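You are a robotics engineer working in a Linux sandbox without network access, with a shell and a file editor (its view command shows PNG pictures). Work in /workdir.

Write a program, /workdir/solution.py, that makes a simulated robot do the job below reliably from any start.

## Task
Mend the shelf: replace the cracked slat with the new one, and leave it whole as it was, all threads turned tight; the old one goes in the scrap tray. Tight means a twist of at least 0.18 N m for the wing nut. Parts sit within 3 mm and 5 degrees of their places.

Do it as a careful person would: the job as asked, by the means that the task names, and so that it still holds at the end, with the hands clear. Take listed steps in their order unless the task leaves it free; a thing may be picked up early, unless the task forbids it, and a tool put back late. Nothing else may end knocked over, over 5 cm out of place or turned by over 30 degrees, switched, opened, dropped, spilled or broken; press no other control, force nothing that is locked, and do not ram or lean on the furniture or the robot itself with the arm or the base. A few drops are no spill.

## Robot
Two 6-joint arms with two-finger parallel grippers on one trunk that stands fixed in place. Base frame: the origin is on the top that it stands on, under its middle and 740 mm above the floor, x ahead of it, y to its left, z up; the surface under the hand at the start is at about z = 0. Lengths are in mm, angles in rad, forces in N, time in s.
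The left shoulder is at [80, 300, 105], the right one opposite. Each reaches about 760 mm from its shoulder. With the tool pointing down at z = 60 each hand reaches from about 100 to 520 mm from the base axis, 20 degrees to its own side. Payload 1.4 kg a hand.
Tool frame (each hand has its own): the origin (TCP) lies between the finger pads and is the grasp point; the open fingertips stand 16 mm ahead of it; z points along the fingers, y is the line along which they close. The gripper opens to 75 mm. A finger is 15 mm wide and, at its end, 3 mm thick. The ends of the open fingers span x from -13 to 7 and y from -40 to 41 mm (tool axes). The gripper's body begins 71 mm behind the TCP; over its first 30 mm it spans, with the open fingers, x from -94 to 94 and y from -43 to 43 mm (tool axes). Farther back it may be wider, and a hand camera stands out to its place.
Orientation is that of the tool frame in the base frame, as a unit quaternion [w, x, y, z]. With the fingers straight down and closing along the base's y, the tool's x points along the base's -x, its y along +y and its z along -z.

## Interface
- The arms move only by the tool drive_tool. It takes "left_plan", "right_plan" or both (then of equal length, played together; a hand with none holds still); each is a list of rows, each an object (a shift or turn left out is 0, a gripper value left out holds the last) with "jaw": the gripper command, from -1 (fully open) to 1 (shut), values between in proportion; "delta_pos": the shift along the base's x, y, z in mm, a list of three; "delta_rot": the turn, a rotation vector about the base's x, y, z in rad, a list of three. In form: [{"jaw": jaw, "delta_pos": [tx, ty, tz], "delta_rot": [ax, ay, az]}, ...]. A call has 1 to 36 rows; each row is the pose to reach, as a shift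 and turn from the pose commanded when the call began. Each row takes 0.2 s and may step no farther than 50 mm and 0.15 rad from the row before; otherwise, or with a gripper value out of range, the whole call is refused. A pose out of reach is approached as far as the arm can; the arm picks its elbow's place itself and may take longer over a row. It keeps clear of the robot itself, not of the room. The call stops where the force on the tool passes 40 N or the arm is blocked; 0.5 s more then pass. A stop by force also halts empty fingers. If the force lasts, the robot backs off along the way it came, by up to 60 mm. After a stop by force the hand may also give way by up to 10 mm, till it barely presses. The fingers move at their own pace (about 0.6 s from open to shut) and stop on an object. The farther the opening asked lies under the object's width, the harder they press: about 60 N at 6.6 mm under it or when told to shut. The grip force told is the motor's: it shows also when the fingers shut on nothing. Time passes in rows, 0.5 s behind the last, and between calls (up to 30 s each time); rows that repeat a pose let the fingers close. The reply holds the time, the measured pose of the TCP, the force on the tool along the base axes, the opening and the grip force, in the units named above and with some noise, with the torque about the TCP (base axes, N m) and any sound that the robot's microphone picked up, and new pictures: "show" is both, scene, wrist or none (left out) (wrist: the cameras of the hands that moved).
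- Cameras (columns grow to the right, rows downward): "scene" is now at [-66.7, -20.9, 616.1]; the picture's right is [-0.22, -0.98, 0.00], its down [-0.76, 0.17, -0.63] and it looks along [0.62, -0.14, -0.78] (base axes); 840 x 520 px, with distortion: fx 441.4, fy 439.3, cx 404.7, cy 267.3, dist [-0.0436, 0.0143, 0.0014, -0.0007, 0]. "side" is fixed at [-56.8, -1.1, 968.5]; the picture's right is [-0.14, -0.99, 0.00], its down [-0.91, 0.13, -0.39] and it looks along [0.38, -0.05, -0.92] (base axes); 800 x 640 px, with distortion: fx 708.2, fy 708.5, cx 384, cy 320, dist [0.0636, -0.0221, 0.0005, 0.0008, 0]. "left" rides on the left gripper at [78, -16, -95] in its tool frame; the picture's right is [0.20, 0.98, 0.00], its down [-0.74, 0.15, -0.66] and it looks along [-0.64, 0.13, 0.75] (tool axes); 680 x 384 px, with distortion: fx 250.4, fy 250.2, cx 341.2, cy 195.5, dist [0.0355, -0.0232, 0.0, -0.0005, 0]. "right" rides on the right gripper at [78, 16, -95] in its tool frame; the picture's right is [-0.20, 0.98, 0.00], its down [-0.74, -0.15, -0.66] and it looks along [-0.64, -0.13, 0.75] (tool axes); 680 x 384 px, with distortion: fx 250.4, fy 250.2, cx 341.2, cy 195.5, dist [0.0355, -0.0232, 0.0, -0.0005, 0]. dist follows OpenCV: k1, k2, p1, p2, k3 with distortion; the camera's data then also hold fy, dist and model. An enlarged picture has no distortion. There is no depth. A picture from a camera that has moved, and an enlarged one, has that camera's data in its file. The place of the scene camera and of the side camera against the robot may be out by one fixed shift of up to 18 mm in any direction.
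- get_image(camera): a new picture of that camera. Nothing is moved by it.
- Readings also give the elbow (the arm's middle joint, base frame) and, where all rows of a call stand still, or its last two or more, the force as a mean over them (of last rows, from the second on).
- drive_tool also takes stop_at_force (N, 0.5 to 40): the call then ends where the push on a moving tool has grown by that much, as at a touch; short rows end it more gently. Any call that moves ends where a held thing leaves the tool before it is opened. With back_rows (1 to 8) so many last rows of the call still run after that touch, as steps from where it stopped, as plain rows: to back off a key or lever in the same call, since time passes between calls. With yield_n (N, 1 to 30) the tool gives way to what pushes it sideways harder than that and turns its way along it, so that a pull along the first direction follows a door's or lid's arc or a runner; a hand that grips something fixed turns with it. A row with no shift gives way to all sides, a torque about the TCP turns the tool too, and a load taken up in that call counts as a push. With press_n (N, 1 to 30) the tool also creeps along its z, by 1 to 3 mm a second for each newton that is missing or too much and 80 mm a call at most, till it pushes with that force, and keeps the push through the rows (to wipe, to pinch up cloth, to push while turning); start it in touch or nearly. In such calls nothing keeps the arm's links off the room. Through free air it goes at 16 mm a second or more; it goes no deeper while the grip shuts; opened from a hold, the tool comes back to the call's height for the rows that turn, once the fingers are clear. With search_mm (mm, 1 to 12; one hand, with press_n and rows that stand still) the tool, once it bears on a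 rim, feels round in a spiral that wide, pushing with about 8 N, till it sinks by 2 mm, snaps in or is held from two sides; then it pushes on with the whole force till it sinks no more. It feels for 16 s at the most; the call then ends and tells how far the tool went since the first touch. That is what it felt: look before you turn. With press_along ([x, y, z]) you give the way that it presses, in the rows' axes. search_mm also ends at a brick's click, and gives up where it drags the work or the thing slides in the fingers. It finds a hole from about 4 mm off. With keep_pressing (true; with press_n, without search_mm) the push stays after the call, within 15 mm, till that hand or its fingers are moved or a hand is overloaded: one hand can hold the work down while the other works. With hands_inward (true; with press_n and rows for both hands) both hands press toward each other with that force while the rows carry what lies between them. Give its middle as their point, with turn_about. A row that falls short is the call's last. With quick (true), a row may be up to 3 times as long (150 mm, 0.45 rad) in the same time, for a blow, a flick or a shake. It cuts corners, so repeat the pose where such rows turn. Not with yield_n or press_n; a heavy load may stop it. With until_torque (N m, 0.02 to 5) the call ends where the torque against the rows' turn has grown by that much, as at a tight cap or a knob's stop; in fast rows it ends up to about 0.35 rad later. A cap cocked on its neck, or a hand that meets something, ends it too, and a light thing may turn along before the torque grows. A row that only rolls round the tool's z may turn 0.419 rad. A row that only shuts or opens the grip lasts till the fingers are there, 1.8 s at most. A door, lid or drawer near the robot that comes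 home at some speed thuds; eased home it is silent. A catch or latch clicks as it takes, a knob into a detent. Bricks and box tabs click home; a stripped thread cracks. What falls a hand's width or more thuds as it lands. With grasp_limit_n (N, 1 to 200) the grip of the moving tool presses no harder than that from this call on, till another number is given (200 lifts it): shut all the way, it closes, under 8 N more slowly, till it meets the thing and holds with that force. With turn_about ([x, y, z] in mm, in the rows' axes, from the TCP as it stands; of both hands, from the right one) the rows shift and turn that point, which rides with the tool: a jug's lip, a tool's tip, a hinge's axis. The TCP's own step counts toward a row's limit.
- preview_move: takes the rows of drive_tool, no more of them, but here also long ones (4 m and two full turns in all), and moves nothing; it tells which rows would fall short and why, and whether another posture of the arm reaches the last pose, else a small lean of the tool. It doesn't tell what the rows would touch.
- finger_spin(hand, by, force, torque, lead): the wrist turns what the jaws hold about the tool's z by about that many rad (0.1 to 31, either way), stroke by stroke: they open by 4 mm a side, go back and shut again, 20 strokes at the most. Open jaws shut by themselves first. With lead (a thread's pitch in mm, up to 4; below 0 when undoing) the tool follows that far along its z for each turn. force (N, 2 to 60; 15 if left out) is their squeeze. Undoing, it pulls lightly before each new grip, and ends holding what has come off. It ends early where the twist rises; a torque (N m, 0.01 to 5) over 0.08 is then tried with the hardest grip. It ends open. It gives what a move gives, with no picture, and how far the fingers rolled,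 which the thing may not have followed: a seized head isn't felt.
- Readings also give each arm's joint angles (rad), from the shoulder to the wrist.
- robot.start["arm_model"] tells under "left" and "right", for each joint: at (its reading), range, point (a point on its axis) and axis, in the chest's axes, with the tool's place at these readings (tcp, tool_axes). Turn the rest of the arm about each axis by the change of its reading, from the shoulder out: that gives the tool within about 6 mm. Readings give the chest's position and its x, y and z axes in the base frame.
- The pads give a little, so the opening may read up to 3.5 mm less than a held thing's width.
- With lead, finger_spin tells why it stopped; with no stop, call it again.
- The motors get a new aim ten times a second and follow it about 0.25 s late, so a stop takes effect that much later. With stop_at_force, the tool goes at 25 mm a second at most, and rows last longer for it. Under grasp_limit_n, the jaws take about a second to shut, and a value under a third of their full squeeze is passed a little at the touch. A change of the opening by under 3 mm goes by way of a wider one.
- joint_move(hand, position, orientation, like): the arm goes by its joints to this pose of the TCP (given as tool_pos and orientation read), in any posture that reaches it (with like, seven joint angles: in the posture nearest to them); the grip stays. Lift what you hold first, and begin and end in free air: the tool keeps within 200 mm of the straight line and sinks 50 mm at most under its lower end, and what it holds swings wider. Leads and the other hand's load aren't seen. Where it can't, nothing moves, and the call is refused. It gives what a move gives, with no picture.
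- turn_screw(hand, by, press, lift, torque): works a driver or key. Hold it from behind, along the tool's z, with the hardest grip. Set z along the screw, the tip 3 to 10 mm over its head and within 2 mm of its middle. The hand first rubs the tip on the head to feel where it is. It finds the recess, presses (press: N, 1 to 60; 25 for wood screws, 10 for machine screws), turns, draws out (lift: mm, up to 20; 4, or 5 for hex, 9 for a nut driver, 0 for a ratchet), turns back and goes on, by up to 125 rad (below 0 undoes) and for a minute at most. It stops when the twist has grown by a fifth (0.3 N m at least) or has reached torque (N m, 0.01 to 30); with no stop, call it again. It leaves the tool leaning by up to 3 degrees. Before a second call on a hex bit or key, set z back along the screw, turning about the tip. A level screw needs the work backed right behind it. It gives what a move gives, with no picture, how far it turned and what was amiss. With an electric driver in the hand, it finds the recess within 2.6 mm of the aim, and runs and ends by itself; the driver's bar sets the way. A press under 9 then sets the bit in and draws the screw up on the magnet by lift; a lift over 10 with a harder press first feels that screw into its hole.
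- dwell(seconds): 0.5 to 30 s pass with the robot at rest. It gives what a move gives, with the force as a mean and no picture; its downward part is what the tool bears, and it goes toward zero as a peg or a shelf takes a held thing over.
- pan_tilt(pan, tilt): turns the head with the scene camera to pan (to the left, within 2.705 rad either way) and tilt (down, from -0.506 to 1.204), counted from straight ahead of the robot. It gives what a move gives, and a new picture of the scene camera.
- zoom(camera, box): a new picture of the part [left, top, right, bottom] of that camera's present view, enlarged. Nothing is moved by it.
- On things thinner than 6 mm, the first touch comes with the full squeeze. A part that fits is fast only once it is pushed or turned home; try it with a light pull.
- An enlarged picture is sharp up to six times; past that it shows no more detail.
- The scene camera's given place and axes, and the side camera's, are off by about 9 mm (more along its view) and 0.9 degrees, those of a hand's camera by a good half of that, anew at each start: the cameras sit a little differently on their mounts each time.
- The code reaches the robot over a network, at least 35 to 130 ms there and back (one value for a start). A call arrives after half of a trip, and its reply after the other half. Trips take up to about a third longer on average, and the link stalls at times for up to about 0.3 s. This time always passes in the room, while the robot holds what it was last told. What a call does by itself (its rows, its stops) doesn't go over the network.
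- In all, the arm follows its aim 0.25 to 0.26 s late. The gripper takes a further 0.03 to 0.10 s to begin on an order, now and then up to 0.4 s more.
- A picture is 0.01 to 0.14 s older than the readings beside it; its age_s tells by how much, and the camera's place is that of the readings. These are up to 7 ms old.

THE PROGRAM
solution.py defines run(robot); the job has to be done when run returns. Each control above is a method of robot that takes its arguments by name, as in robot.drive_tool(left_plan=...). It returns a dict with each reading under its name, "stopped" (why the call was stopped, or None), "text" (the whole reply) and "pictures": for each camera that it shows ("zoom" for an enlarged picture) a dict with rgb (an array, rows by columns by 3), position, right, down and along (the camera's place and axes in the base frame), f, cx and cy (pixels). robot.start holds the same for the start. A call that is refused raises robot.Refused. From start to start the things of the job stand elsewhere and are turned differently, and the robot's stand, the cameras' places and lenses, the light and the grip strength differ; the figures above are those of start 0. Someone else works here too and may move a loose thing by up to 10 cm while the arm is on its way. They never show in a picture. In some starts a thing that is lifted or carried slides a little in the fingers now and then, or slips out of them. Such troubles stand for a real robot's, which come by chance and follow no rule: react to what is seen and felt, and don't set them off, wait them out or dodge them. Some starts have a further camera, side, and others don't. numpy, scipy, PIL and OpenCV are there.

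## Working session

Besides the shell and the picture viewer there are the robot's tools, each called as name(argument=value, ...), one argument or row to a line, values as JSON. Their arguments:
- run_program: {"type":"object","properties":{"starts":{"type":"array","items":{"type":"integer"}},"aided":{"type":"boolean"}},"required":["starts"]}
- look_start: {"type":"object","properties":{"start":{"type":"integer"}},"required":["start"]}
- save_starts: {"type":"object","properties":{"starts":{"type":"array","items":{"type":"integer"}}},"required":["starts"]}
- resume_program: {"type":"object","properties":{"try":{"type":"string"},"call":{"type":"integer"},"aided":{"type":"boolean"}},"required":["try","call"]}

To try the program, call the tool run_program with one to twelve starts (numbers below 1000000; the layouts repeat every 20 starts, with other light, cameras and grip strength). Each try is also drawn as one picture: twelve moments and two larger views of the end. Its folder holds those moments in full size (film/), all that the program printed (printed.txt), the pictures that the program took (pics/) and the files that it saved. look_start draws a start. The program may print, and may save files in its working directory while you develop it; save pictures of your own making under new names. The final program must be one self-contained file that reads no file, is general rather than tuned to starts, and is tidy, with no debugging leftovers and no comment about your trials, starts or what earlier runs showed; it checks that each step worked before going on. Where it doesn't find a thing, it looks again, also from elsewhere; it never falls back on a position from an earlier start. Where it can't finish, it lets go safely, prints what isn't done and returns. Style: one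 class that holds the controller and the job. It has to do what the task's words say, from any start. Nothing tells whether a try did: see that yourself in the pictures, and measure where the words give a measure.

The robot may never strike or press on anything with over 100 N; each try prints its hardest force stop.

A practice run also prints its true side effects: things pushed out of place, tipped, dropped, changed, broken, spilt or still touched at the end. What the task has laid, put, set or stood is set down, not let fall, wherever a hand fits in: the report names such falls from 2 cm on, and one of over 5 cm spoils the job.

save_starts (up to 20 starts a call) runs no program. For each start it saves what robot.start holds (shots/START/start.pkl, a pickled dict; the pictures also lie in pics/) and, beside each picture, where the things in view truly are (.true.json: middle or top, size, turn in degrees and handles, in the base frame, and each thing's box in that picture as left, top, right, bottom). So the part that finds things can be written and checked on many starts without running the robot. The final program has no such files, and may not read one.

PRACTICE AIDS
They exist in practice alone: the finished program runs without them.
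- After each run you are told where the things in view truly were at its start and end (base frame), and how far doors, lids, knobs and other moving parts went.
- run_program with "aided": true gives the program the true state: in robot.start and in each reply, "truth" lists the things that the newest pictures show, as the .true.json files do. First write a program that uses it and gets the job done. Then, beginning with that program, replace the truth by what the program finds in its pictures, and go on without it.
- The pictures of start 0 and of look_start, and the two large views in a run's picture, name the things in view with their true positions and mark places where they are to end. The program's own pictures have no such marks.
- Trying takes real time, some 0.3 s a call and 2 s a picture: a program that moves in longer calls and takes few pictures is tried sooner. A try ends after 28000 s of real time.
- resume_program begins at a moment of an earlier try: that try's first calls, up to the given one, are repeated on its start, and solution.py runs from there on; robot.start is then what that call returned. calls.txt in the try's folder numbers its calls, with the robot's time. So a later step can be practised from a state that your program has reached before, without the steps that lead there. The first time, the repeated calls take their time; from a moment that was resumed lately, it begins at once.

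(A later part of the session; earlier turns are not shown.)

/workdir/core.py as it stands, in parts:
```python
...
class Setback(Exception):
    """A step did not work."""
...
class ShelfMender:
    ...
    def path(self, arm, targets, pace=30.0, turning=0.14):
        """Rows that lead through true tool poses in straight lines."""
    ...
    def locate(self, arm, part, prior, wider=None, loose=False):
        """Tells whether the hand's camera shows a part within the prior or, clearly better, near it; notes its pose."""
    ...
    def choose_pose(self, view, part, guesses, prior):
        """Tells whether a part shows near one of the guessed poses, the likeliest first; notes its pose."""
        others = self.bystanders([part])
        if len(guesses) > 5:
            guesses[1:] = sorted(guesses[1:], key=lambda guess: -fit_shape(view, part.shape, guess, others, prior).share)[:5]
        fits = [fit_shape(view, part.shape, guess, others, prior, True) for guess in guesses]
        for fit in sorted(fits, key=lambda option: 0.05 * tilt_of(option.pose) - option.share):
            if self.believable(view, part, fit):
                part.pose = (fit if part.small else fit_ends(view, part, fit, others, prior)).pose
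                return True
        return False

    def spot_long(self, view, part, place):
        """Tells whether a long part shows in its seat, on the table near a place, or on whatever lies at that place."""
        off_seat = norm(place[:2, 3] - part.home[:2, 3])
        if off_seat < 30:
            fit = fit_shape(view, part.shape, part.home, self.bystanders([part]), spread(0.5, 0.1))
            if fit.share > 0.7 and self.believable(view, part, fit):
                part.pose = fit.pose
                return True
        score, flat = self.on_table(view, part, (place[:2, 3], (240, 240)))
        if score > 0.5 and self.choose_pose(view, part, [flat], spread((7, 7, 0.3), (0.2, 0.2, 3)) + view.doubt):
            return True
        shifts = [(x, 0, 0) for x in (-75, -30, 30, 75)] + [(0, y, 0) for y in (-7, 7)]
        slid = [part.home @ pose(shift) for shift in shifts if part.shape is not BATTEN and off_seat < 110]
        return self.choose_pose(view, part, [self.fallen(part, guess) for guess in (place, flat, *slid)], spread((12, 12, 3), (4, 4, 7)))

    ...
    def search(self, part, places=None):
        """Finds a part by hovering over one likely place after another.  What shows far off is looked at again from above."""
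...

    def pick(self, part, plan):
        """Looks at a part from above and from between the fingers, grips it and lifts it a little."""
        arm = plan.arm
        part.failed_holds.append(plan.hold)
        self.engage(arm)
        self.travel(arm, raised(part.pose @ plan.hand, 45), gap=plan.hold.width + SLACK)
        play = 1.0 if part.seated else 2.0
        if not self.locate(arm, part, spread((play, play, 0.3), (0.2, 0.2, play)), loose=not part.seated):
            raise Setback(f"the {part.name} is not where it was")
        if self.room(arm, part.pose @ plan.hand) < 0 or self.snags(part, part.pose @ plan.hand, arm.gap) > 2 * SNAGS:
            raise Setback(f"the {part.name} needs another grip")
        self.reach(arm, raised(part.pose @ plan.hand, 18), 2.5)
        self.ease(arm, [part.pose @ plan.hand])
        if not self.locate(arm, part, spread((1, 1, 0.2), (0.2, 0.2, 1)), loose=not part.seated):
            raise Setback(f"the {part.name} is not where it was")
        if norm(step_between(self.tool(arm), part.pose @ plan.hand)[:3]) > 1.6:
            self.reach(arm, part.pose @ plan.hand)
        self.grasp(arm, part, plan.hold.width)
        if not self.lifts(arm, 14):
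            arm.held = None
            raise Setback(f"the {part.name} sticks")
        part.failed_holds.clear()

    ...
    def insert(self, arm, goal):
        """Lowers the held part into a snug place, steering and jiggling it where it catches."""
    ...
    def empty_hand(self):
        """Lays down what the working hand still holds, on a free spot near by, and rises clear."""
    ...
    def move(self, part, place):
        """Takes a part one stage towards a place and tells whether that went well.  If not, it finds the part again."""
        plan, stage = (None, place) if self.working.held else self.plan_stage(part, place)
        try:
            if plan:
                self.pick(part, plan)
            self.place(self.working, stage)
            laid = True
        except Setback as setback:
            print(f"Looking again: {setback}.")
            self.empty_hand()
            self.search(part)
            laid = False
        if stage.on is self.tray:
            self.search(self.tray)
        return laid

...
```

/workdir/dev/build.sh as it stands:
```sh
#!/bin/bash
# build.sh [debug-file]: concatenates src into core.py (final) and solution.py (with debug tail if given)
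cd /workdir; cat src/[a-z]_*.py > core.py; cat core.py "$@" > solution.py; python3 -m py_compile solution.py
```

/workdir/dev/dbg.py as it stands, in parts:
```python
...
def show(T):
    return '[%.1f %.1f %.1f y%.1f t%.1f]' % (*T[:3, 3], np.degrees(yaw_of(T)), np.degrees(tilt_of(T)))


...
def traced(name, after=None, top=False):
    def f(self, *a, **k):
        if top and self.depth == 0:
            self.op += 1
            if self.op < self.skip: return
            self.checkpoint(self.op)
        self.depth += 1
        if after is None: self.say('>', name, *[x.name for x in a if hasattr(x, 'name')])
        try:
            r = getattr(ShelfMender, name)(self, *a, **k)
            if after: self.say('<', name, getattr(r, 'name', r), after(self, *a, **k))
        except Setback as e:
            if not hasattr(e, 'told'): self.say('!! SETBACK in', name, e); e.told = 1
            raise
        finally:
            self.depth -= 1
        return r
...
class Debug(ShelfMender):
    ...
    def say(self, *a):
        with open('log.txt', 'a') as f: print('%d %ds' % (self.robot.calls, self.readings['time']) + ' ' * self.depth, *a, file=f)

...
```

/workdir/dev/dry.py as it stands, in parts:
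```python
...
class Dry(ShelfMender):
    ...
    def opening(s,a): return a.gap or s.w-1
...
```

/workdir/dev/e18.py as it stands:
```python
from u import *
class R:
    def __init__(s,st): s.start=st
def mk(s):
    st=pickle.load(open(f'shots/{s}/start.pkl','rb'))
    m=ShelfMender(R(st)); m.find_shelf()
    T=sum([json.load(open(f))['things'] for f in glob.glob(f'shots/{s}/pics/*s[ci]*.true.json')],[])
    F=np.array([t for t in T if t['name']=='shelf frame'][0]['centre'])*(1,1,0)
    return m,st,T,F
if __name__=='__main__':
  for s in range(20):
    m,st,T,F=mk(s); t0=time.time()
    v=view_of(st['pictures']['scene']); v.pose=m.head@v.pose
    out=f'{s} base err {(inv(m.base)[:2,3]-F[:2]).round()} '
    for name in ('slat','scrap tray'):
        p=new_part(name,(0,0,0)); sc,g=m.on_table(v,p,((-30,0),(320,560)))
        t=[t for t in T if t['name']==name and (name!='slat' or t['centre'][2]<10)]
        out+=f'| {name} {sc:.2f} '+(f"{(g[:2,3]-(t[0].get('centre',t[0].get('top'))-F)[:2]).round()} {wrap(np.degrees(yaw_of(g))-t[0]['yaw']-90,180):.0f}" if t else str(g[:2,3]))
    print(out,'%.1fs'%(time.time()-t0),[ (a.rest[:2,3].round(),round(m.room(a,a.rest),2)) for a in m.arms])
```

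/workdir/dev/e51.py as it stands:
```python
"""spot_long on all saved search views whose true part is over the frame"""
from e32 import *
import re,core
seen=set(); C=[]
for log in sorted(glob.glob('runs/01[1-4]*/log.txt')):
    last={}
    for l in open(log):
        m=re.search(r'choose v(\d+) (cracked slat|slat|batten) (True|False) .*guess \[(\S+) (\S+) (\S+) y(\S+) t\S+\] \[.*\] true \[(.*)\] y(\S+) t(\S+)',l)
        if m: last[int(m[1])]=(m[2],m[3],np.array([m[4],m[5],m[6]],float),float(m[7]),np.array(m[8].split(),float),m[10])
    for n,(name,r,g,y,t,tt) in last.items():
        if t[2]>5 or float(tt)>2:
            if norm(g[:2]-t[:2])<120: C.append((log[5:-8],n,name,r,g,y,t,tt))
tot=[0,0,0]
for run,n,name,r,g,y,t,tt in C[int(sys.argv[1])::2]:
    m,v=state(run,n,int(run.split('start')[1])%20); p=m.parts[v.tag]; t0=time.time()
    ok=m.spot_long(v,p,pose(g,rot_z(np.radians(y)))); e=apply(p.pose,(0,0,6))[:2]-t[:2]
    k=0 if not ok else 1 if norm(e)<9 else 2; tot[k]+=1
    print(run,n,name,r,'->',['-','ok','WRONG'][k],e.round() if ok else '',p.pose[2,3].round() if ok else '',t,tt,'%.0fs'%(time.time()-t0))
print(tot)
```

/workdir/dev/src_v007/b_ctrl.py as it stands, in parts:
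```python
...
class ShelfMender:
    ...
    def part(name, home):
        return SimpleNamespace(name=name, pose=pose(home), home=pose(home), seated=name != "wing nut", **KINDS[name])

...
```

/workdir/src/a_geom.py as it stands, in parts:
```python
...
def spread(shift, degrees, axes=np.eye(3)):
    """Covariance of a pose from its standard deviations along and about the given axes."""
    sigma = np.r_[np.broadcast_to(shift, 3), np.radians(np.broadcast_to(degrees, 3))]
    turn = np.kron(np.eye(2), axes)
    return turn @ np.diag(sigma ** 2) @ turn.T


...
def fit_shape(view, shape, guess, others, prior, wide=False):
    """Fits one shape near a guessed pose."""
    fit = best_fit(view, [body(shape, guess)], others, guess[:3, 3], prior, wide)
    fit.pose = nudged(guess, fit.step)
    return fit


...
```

View /workdir/dev/t.png

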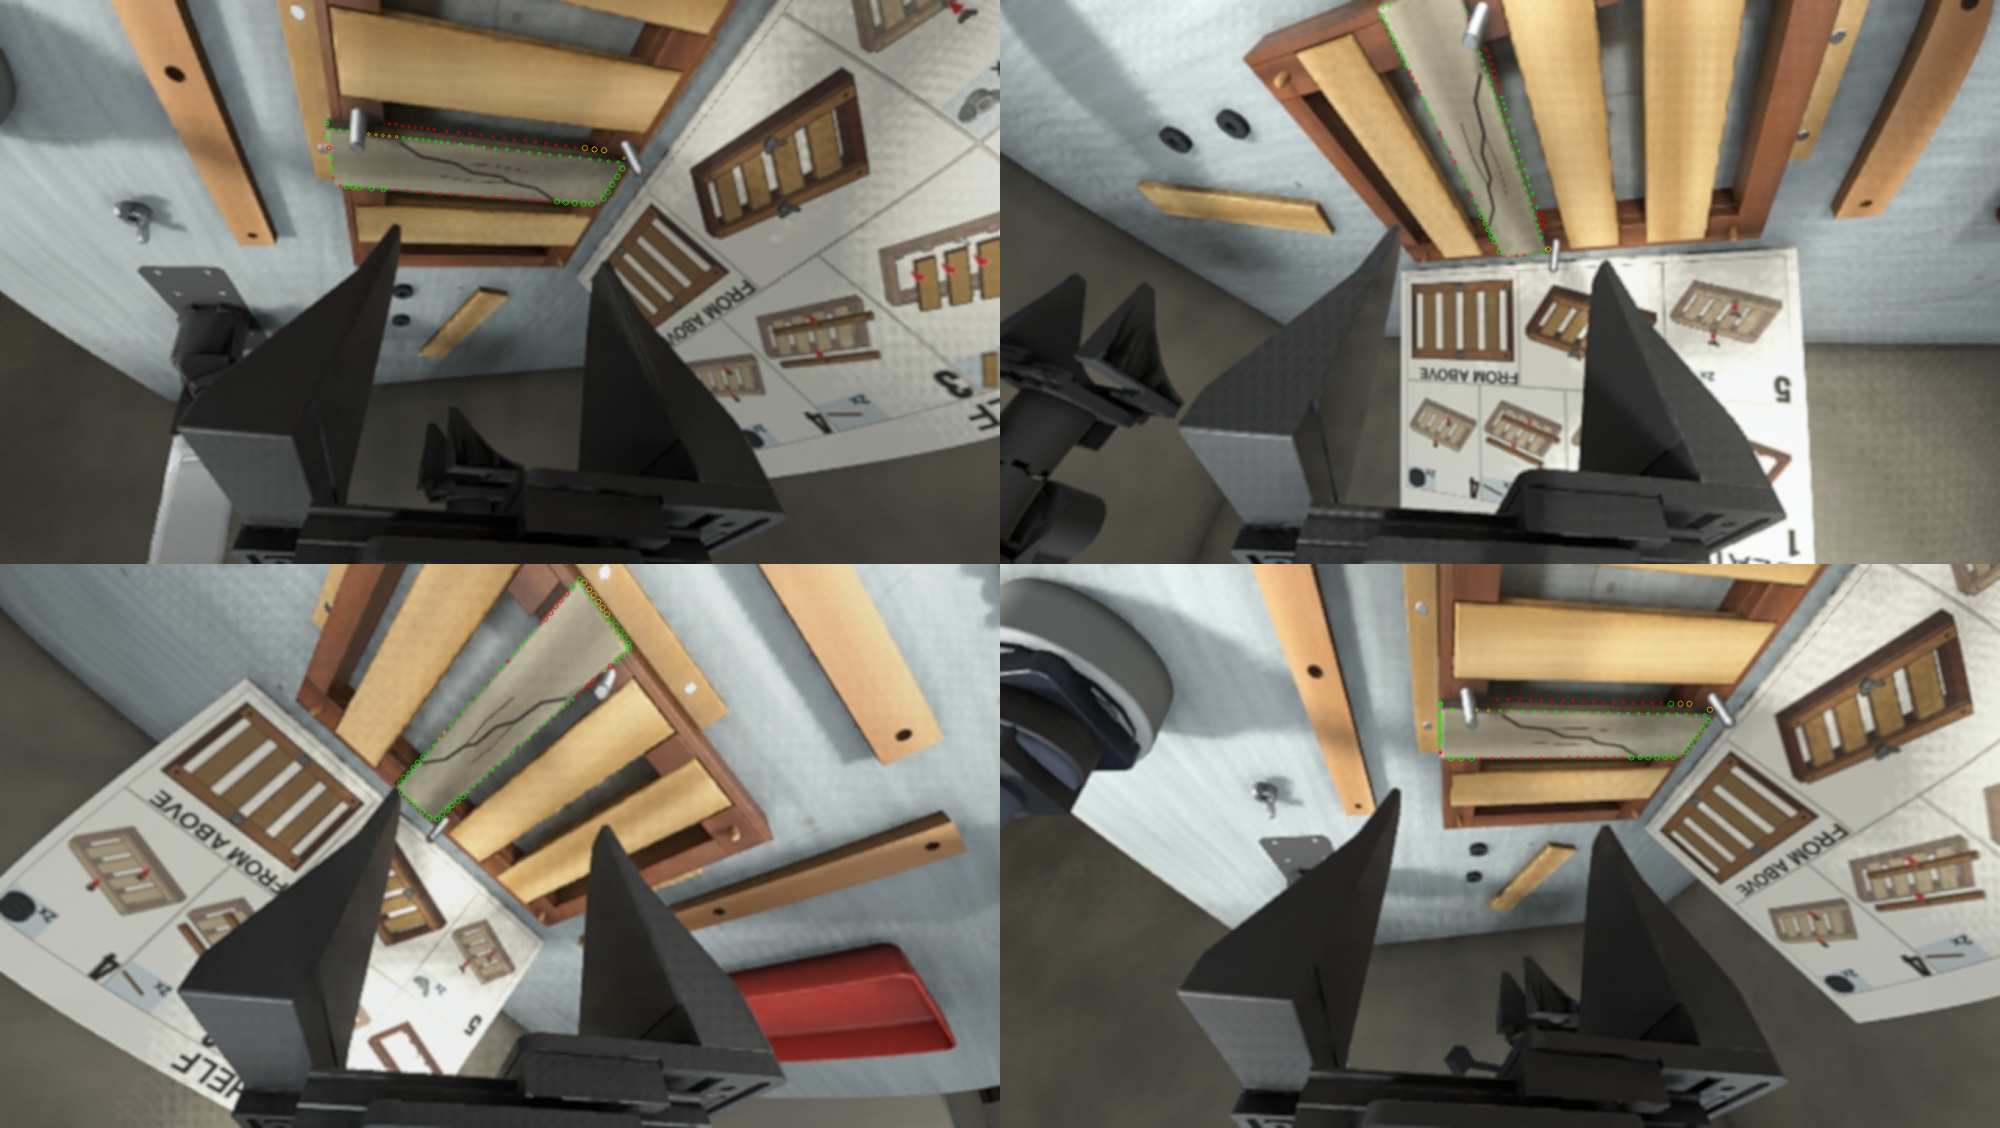

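```bash
cd /workdir && python3 - <<'EOF'
import sys; sys.path.insert(0,'dev'); from ed import *
sub(C,"""        if len(guesses) > 5:
            guesses[1:] = sorted(guesses[1:], key=lambda guess: -fit_shape(view, part.shape, guess, others, prior).share)[:5]
        fits = [fit_shape(view, part.shape, guess, others, prior, True) for guess in guesses]
""","""        near = [fit_shape(view, part.shape, guess, others, prior) for guess in guesses]
        best = sorted(range(1, len(guesses)), key=lambda k: -near[k].share)[:5]
        fits = [fit_shape(view, part.shape, guesses[k], others, prior, True) for k in [0] + best] + ([] if part.small else near)
""")
sub(C,"""[(x, 0, 0) for x in (-75, -30, 30, 75)] + [(0, y, 0) for y in (-7, 7)]""","""[(x, 0, 0) for x in (-75, -30, 30, 75)] + list(product((-8, 0, 8), (-7, 7), [0]))""")
EOF
dev/build.sh dev/dbg.py; (python3 dev/e51.py 0 > /tmp/b0 & python3 dev/e51.py 1 > /tmp/b1; wait); cat /tmp/b0 /tmp/b1 | sort
```

```text
011_start0 136 cracked slat False -> -   [ 74. 377.   4.] 11 1s
011_start0 137 cracked slat True -> WRONG [-19.  -0.] 3.0 [ 74. 377.   4.] 11 2s
011_start1 145 cracked slat False -> ok [ 2. -1.] 25.0 [  1. -34.  20.] 0 3s
011_start1 146 cracked slat True -> ok [1. 2.] 25.0 [  1. -34.  20.] 0 3s
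011_start1 150 cracked slat False -> -   [  1. -34.  20.] 0 2s
011_start1 151 cracked slat True -> ok [1. 2.] 25.0 [  1. -34.  20.] 0 4s
011_start1 155 cracked slat False -> -   [  1. -33.  20.] 0 2s
011_start1 156 cracked slat True -> ok [-1.  0.] 20.0 [  1. -33.  20.] 0 0s
011_start11 146 batten True -> ok [-1.  1.] 33.0 [-94.   0.  32.] 0 2s
011_start6 147 slat True -> ok [6. 5.] -0.0 [ -30. -246.   -1.] 22 1s
011_start6 157 slat False -> -   [ -7. -32.  20.] 4 2s
011_start6 158 slat True -> ok [ 7. -1.] 20.0 [ -7. -32.  20.] 4 0s
012_start36 142 slat True -> ok [-1.  2.] 27.0 [-80. -33.   0.] 14 3s
012_start36 143 slat True -> ok [-0.  2.] 23.0 [-80. -33.   0.] 14 3s
012_start36 145 slat True -> ok [0. 1.] 23.0 [-80. -33.   0.] 14 2s
012_start36 147 slat True -> ok [-0.  2.] 23.0 [-80. -33.   0.] 14 2s
012_start36 149 slat True -> ok [0. 2.] 23.0 [-80. -33.   0.] 14 3s
012_start36 151 slat True -> ok [-1.  2.] 23.0 [-80. -33.   0.] 14 3s
012_start36 153 slat True -> ok [-0.  2.] 23.0 [-80. -33.   0.] 14 3s
012_start36 155 slat True -> ok [0. 1.] 23.0 [-80. -33.   0.] 14 3s
012_start36 157 slat True -> ok [0. 1.] 24.0 [-80. -33.   0.] 14 3s
014_start41 127 cracked slat True -> ok [-0. -0.] 20.0 [  1. -33.  20.] 0 4s
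014_start41 136 cracked slat False -> ok [-1.  0.] 31.0 [ -8. -28.  31.] 0 3s
014_start41 137 cracked slat True -> ok [-1.  0.] 31.0 [ -8. -28.  31.] 0 3s
014_start41 138 cracked slat False -> ok [0. 0.] 31.0 [ -8. -28.  31.] 0 2s
014_start41 139 cracked slat False -> -   [ -8. -28.  31.] 0 2s
014_start41 140 cracked slat False -> ok [0. 0.] 30.0 [ -8. -28.  31.] 0 2s
014_start41 147 cracked slat False -> ok [-1. -1.] 30.0 [ -8. -28.  31.] 0 3s
014_start41 148 cracked slat False -> -   [ -8. -28.  31.] 0 3s
014_start41 149 cracked slat False -> ok [ 0. -0.] 32.0 [ -8. -28.  31.] 0 2s
014_start41 161 cracked slat True -> ok [-1.  1.] 30.0 [ -8. -28.  31.] 0 3s
014_start41 164 cracked slat False -> ok [-1. -0.] 30.0 [ -8. -28.  31.] 0 3s
014_start41 165 cracked slat True -> ok [ 0. -0.] 30.0 [ -8. -28.  31.] 0 3s
014_start41 169 cracked slat False -> WRONG [81. -1.] 25.0 [ -8. -28.  31.] 0 3s
014_start41 170 cracked slat False -> ok [-1. -0.] 31.0 [ -8. -28.  31.] 0 2s
014_start41 171 cracked slat True -> ok [-0.  0.] 31.0 [ -8. -28.  31.] 0 3s
[1, 15, 2]
[5, 13, 0]
```

```bash
cd /workdir && python3 - <<'EOF'
import sys; sys.path.insert(0,'dev'); from ed import *
sub(D,'''    def pick(self, part, plan):''','''    def confirm(self, arm, part, play):
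        """Notes how a part lies that is about to be gripped.  A loose one may have been moved, so it has to show."""
        prior = spread((play, play, 0.1 + 0.1 * play), (0.2, 0.2, play))
        if not self.locate(arm, part, prior, loose=not part.seated) and not part.seated:
            raise Setback(f"the {part.name} is not where it was")

    def pick(self, part, plan):''')
sub(D,'''        play = 1.0 if part.seated else 2.0
        if not self.locate(arm, part, spread((play, play, 0.3), (0.2, 0.2, play)), loose=not part.seated):
            raise Setback(f"the {part.name} is not where it was")
''','''        self.confirm(arm, part, 1.0 if part.seated else 2.0)
''')
sub(D,'''        if not self.locate(arm, part, spread((1, 1, 0.2), (0.2, 0.2, 1)), loose=not part.seated):
            raise Setback(f"the {part.name} is not where it was")
''','''        self.confirm(arm, part, 1.0)
''')
sub(D,'''            print(f"Looking again: {setback}.")
            self.empty_hand()
            self.search(part)
            laid = False
''','''            print(f"Looking again: {setback}.")
            laid = part.seated = False
            self.empty_hand()
            self.search(part)
''')
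EOF
grep -n -B7 -A8 "missed" runs/014_start41/log.txt runs/014_start48/log.txt runs/013_start57/log.txt | cut -d/ -f2- | cut -c1-220; sed -n 845,849p runs/014_start41/calls.txt | cut -c1-300
```

```text
014_start41/log.txt-906-840 2264s    < grasp None [94.8 0.1 53.7 y37.9 t0.1] true [93. -1. 54.] y39 t0 gap 14.6 F [4.3 2.3 0.9] Tz 0.02
014_start41/log.txt-907-841 2264s    !! drive_tool stopped in row 10 (right hand): the torque grew by the amount asked; the commanded pose is now the measured one []
014_start41/log.txt-908-841 2270s    < twist stopped in row 10 (right hand): the torque grew by the amount asked; the commanded pose is now the measured one -135 [94.7 -0.5 53.1 y-26.4 t0.3] true [93. -1. 54.] y-26 t0 ga
014_start41/log.txt-909-844 2275s     look v272 r x2.2 True 0.40/272 0.42/296 [ 0.1 -0.1 -0.4  0.1  0.3 -0.1]
014_start41/log.txt-910-844 2275s     nut v272 True 0.89/89 [94.7 -0.3 53.1 y-26.0 t0.2] true [93. -1. 54.] y-26 t0
014_start41/log.txt-911-846 2280s     look v273 r x2.2 True 0.47/295 0.44/331 [ 1.1  0.9 -0.6  0.1  0.1  0.1]
014_start41/log.txt-912-846 2280s     nut v273 True 0.84/85 [95.1 -0.3 53.2 y-26.1 t0.2] true [93. -1. 54.] y-26 t0
014_start41/log.txt:913:847 2283s    !! SETBACK in grasp the fingers missed the wing nut
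014_start41/log.txt-914-850 2289s     look v274 r x2.2 True 0.76/343 [-2.1 -1.4  1.9 -0.3 -0.6 -0.1]
014_start41/log.txt-915-850 2289s     nut v274 True 0.97/95 [94.2 0.0 54.5 y-25.8 t0.0] true [94. -1. 54.] y-25 t0
014_start41/log.txt-916-852 2294s     look v275 r x2.2 True 0.41/259 0.44/293 [ 1.1  1.2 -0.9  0.   0.2  0.1]
014_start41/log.txt-917-852 2294s     nut v275 True 0.81/91 [95.0 -0.3 54.0 y-26.5 t0.1] true [94. -1. 54.] y-25 t0
014_start41/log.txt-918-854 2298s     look v276 r x2.2 True 0.46/292 0.44/313 [-0.1  0.2 -0.5  0.1  0.1  0.1]
014_start41/log.txt-919-854 2298s     nut v276 True 0.51/51 0.89/87 [95.4 -0.0 53.6 y-25.1 t0.1] true [94. -1. 54.] y-25 t0
014_start41/log.txt-920-855 2301s    < grasp None [95.4 -0.0 53.6 y-25.1 t0.1] true [94. -1. 54.] y-25 t0 gap 14.8 F [-0.3  0.3 -0.2] Tz -0.01
014_start41/log.txt-921-864 2312s    < draw_tight True [95.1 -0.5 53.5 y-44.4 t0.6] true [94. -1. 54.] y-44 t0 gap 14.9 F [-1.6 -1.8  0. ] Tz 0.02
--
014_start48/log.txt-787-787 1881s     nut v252 True 0.95/108 [93.9 0.3 54.2 y164.0 t0.1] true [95.  1. 54.] y164 t0
014_start48/log.txt-788-788 1883s    < grasp None [93.9 0.3 54.2 y164.0 t0.1] true [95.  1. 54.] y164 t0 gap 39.8 F [-1.4  0.4  0.4] Tz 0.00
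014_start48/log.txt-789-789 1886s    < twist None -70 [94.1 0.4 54.0 y94.5 t0.2] true [95.  1. 54.] y94 t0 gap 39.8 F [ 1.2 -2.   0.7] Tz 0.16
014_start48/log.txt-790-792 1894s     look v253 l x2.2 True 0.61/346 [ 0.5 -0.  -0.5  0.  -0.  -0. ]
014_start48/log.txt-791-792 1894s     nut v253 True 0.96/98 [93.5 0.9 54.3 y94.7 t0.1] true [95.  1. 54.] y94 t0
014_start48/log.txt-792-794 1897s     look v254 l x2.2 True 0.60/328 [ 0.1 -0.5 -0.1  0.  -0.  -0. ]
014_start48/log.txt-793-794 1897s     nut v254 True 0.97/102 [93.5 0.9 54.3 y94.7 t0.1] true [95.  1. 54.] y94 t0
014_start48/log.txt:794:795 1899s    !! SETBACK in grasp the fingers missed the wing nut
014_start48/log.txt-795-798 1905s     look v255 l x2.2 True 0.81/418 [-0.5  0.1  0.3 -0.1  0.  -0. ]
014_start48/log.txt-796-798 1905s     nut v255 True 0.90/88 [93.9 0.1 54.1 y94.1 t0.0] true [95.  0. 54.] y94 t0
014_start48/log.txt-797-800 1910s     look v256 l x2.2 True 0.59/330 [ 0.2  0.2 -0.6  0.1 -0.  -0. ]
014_start48/log.txt-798-800 1910s     nut v256 True 0.94/98 [93.5 0.9 54.2 y94.8 t0.1] true [95.  0. 54.] y94 t0
014_start48/log.txt-799-802 1913s     look v257 l x2.2 True 0.62/347 [0.2 0.4 0.1 0.  0.  0. ]
014_start48/log.txt-800-802 1913s     nut v257 True 0.94/96 [93.5 0.8 54.3 y94.6 t0.1] true [95.  0. 54.] y94 t0
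014_start48/log.txt-801-803 1915s    < grasp None [93.5 0.8 54.3 y94.6 t0.1] true [95.  0. 54.] y94 t0 gap 14.9 F [-2.8  2.8 -0.7] Tz 0.01
014_start48/log.txt-802-804 1915s    !! drive_tool stopped in row 11 (left hand): the torque grew by the amount asked; the commanded pose is now the measured one []
--
013_start57/log.txt-115-125 373s    nut v38 True 0.93/106 [93.8 0.5 54.0 y-0.3 t0.1] true [94.  0. 54.] y0 t0
013_start57/log.txt-116-127 377s    look v39 r x2.2 True 0.81/296 [ 0.5 -1.8  0.2 -0.1 -0.  -0. ]
013_start57/log.txt-117-127 377s    nut v39 True 0.95/105 [94.0 -0.0 53.7 y0.2 t0.1] true [94.  0. 54.] y0 t0
013_start57/log.txt-118-128 379s   < grasp None [94.0 -0.0 53.7 y0.2 t0.1] true [94.  0. 54.] y0 t0 gap 39.6 F [-1.6 -1.2  0.5] Tz -0.01
013_start57/log.txt-119-129 382s   < twist None 90 [94.3 -1.2 53.7 y90.0 t0.3] true [94.  0. 54.] y90 t0 gap 39.6 F [-11.7  -3.7  -1.3] Tz -0.12
013_start57/log.txt-120-132 390s    look v40 r x2.2 True 0.78/327 [ 0.4  0.4 -0.2  0.1  0.  -0. ]
013_start57/log.txt-121-132 390s    nut v40 True 0.94/107 [93.7 -0.7 54.1 y89.5 t0.1] true [94.  0. 54.] y90 t0
013_start57/log.txt:122:133 391s   !! SETBACK in grasp the fingers missed the wing nut
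013_start57/log.txt-123-136 397s    look v41 r x2.2 True 0.79/366 [-0.3  0.8  0.2 -0.   0.   0.1]
013_start57/log.txt-124-136 397s    nut v41 True 0.92/91 [93.9 0.3 54.2 y90.3 t0.1] true [94.  0. 54.] y90 t0
013_start57/log.txt-125-138 402s    look v42 r x2.2 True 0.83/336 [ 0.6 -1.7  0.  -0.   0.  -0.1]
013_start57/log.txt-126-138 402s    nut v42 True 0.95/107 [93.8 -0.5 54.2 y89.7 t0.1] true [94.  0. 54.] y90 t0
013_start57/log.txt-127-139 404s   < grasp None [93.8 -0.5 54.2 y89.7 t0.1] true [94. -1. 54.] y90 t0 gap 14.6 F [-1.1 -0.9 -0.3] Tz 0.02
013_start57/log.txt-128-140 408s   < twist None 112 [94.5 -1.5 54.6 y-158.6 t0.6] true [94. -1. 55.] y202 t0 gap 14.6 F [-11.   -5.2  -0.7] Tz -0.02
013_start57/log.txt-129-143 414s    look v43 r x2.2 True 0.84/324 [-1.1  1.8 -0.1 -0.1  0.   0.1]
013_start57/log.txt-130-143 414s    nut v43 True 0.95/119 [94.0 0.2 54.7 y-158.1 t0.1] true [94. -1. 55.] y202 t0
845 2280.3 s drive_tool
846 2280.4 s zoom
847 2283.6 s drive_tool
848 2285.2 s drive_tool
849 2289.6 s drive_tool
```

```bash
cd /workdir && python3 - <<'EOF'
import sys; sys.path.insert(0,'dev'); from ed import *
sub('/workdir/dev/dbg.py',"self.say('!! SETBACK in', name, e)","self.say('!! SETBACK in', name, e, '(gap %.1f)' % self.opening(self.working))")
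EOF
dev/build.sh dev/dbg.py; cat dev/dry.py | head -70; time python3 dev/dry.py 0.25 22 26 2>&1 | tail -20
```

```text
"""kinematic stand-in: whole job, no pictures; reports rows with little room. usage: dry.py trouble seed..."""
from e18 import *
import traceback
class Dry(ShelfMender):
    def reading(s,a): return a.now if hasattr(a,'now') else ShelfMender.reading(s,a)
    def opening(s,a): return a.gap or s.w-1
    def send(s,a,aims,gap=None,**o):
        a.gap=a.gap if gap is None else gap
        names=[f.name for f in traceback.extract_stack()[-6:-1]]
        for p,q in zip([a.aim]+aims,aims):
            d=step_between(p,q); assert norm(d[:3])<=50 and norm(d[3:])<=.15,(d,names)
        rs=[s.room(a,s.corrected(a,t)) for t in aims]; k=int(np.argmin(rs))
        if rs[k]<-.035: s.out.append(f'room {rs[k]:.2f} {a.name} {"/".join(names)} at {aims[k][:3,3].round()} {np.degrees(s.posture(a,aims[k]).angles).round()} row {k}/{len(aims)}')
        worst=0
        for t in aims[::2]:
            t=s.corrected(a,t)
            P=np.vstack([apply(t,[(x,y,z) for x in (-94,94) for y in (-45,45) for z in (-71,-110)]+[(0,40,16),(0,-40,16)])]+([apply(t@a.grip,a.held.points[::6])] if a.held else []))
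            worst=max(worst,np.minimum(P[:,0]-146-0.75*P[:,2],s.lw-abs(P[:,1]-s.ly)).max())
        if worst>0: s.out.append(f'leaflet {worst:.0f} {"/".join(names)}')
        a.now=a.aim=aims[-1]; s.rows+=len(aims)
        if a.held:
            a.held.pose=s.tool(a)@a.grip
            if 'carry' in names and not a.held.small and s.rng.random()<s.trouble/3:
                p=a.held; a.held=None; p.pose=s.fallen(p,aims[s.rng.integers(len(aims))//2]@a.grip); s.out.append(f'  (slip {p.name} {p.pose[:3,3].round()} t{np.degrees(tilt_of(p.pose)):.0f})'); raise Setback('slipped')
        if 'until_torque' in o and s.rng.random()<.3: a.held.pose=levelled(a.held.pose,54); return 'torque'
    def look(s,*a): return SimpleNamespace(placed=True)
    def calibrate_camera(s,a): return True
    def locate(s,a,p,prior,wider=None,loose=False):
        if traceback.extract_stack()[-2].name=='pick' and p.pose[2,3]<2 and a.now[2,3]>45 and s.rng.random()<s.trouble:
            for _ in range(30):
                q=pose(rot_z(s.rng.uniform(0,7))@(s.rng.uniform(50,100),0,0))@p.pose@pose(axes=rot_z(s.rng.uniform(-.5,.5)))
                b,s.bookings=s.bookings,[]; ok=s.spacing(p,q)>3; s.bookings=b
                if ok: p.pose=q; s.out.append(f'  (moved {p.name} {q[:2,3].round()} {np.degrees(yaw_of(q)):.0f})'); return False
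        return True
    def spot(s,a,p,place): return norm(p.pose[:2,3]-place[:2,3])<150
    def overviews(s): return []
    def see_nut(s,a,n): n.pose=pose((*n.home[:2,3],min(n.pose[2,3],61.4)),rot_z(yaw_of(n.pose))); return True
    def torque(s,a): return 0
    def draw_tight(s,*a): return True
    def grasp(s,a,p,w): s.w=w; ShelfMender.grasp(s,a,p,w)
    def lifts(s,a,h):
        if traceback.extract_stack()[-2].name=='start_nut': return False
        s.ease(a,[raised(s.tool(a),h)]); return True
    def insert(s,a,g): s.ease(a,[g@inv(a.grip)])
    touch_down=insert
    def find_cracked_slat(s): s.engage(min(s.arms,key=lambda a:norm(apply(s.base,a.foot)))); s.old_slat=s.slats[1]
    def find_loose(s,name,home):
        p=new_part(name,home); t=[t for t in s.T if t['name']=='slat' and t['centre'][2]<10][0]
        p.pose=pose((5,380,0)) if name!='slat' else pose((t['centre']-s.F)*(1,1,0),rot_z(np.radians(t['yaw']+90)))
        s.parts.append(p); s.search(p); return p
import core
for seed in map(int,sys.argv[2:]):
    _,st,T,F=mk(seed%20); r=R(st); r.Refused=type('Refused',(Exception,),{}); m=Dry(r); m.T,m.F,m.out,m.rows,m.rng,m.trouble=T,F,[],0,np.random.default_rng(seed),float(sys.argv[1]); t0=time.time()
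    for n in m.nuts: n.pose=raised(n.pose,5.5)
    if seed>=20:
        for a in m.arms: a.errors[:len(ERROR_SIGMA)]=0.5*ERROR_SIGMA*m.rng.normal(size=len(ERROR_SIGMA))
    L=[t for t in T if t['name']=='leaflet'][0]; m.ly,m.lw=L['centre'][1]-F[1],max(L['size'])/2+15
    core.print=lambda t:m.out.append(t)
    try: m.mend()
    except Exception: m.out.append(traceback.format_exc()[-900:])
    keep=[i for i,o in enumerate(m.out) if not o.startswith(('Looking again','Starting again','  ('))]; ev=[i for i,o in enumerate(m.out) if o.startswith('  (')]
    m.out=[o for i,o in enumerate(m.out) if i in keep or (i in ev[-1:] and 'mended' not in m.out[-1])]
    print(f'== {seed} {time.time()-t0:.0f}s',*[o for o in m.out ][-5:],sep='\n ' if len(m.out)>1 else ' ',flush=True)
== 22 33s The shelf is mended.
== 26 28s The shelf is mended.
real	1m5.888s
user	1m2.433s
sys	0m0.598s
```

```bash
cd /workdir && sed -i "s/\[-2\].name=='pick'/[-2].name=='confirm'/" dev/dry.py && cp -r src dev/src_v015 && df -h . | tail -1
```

```text
/dev/vda        252G   22G   61G  26% /
```

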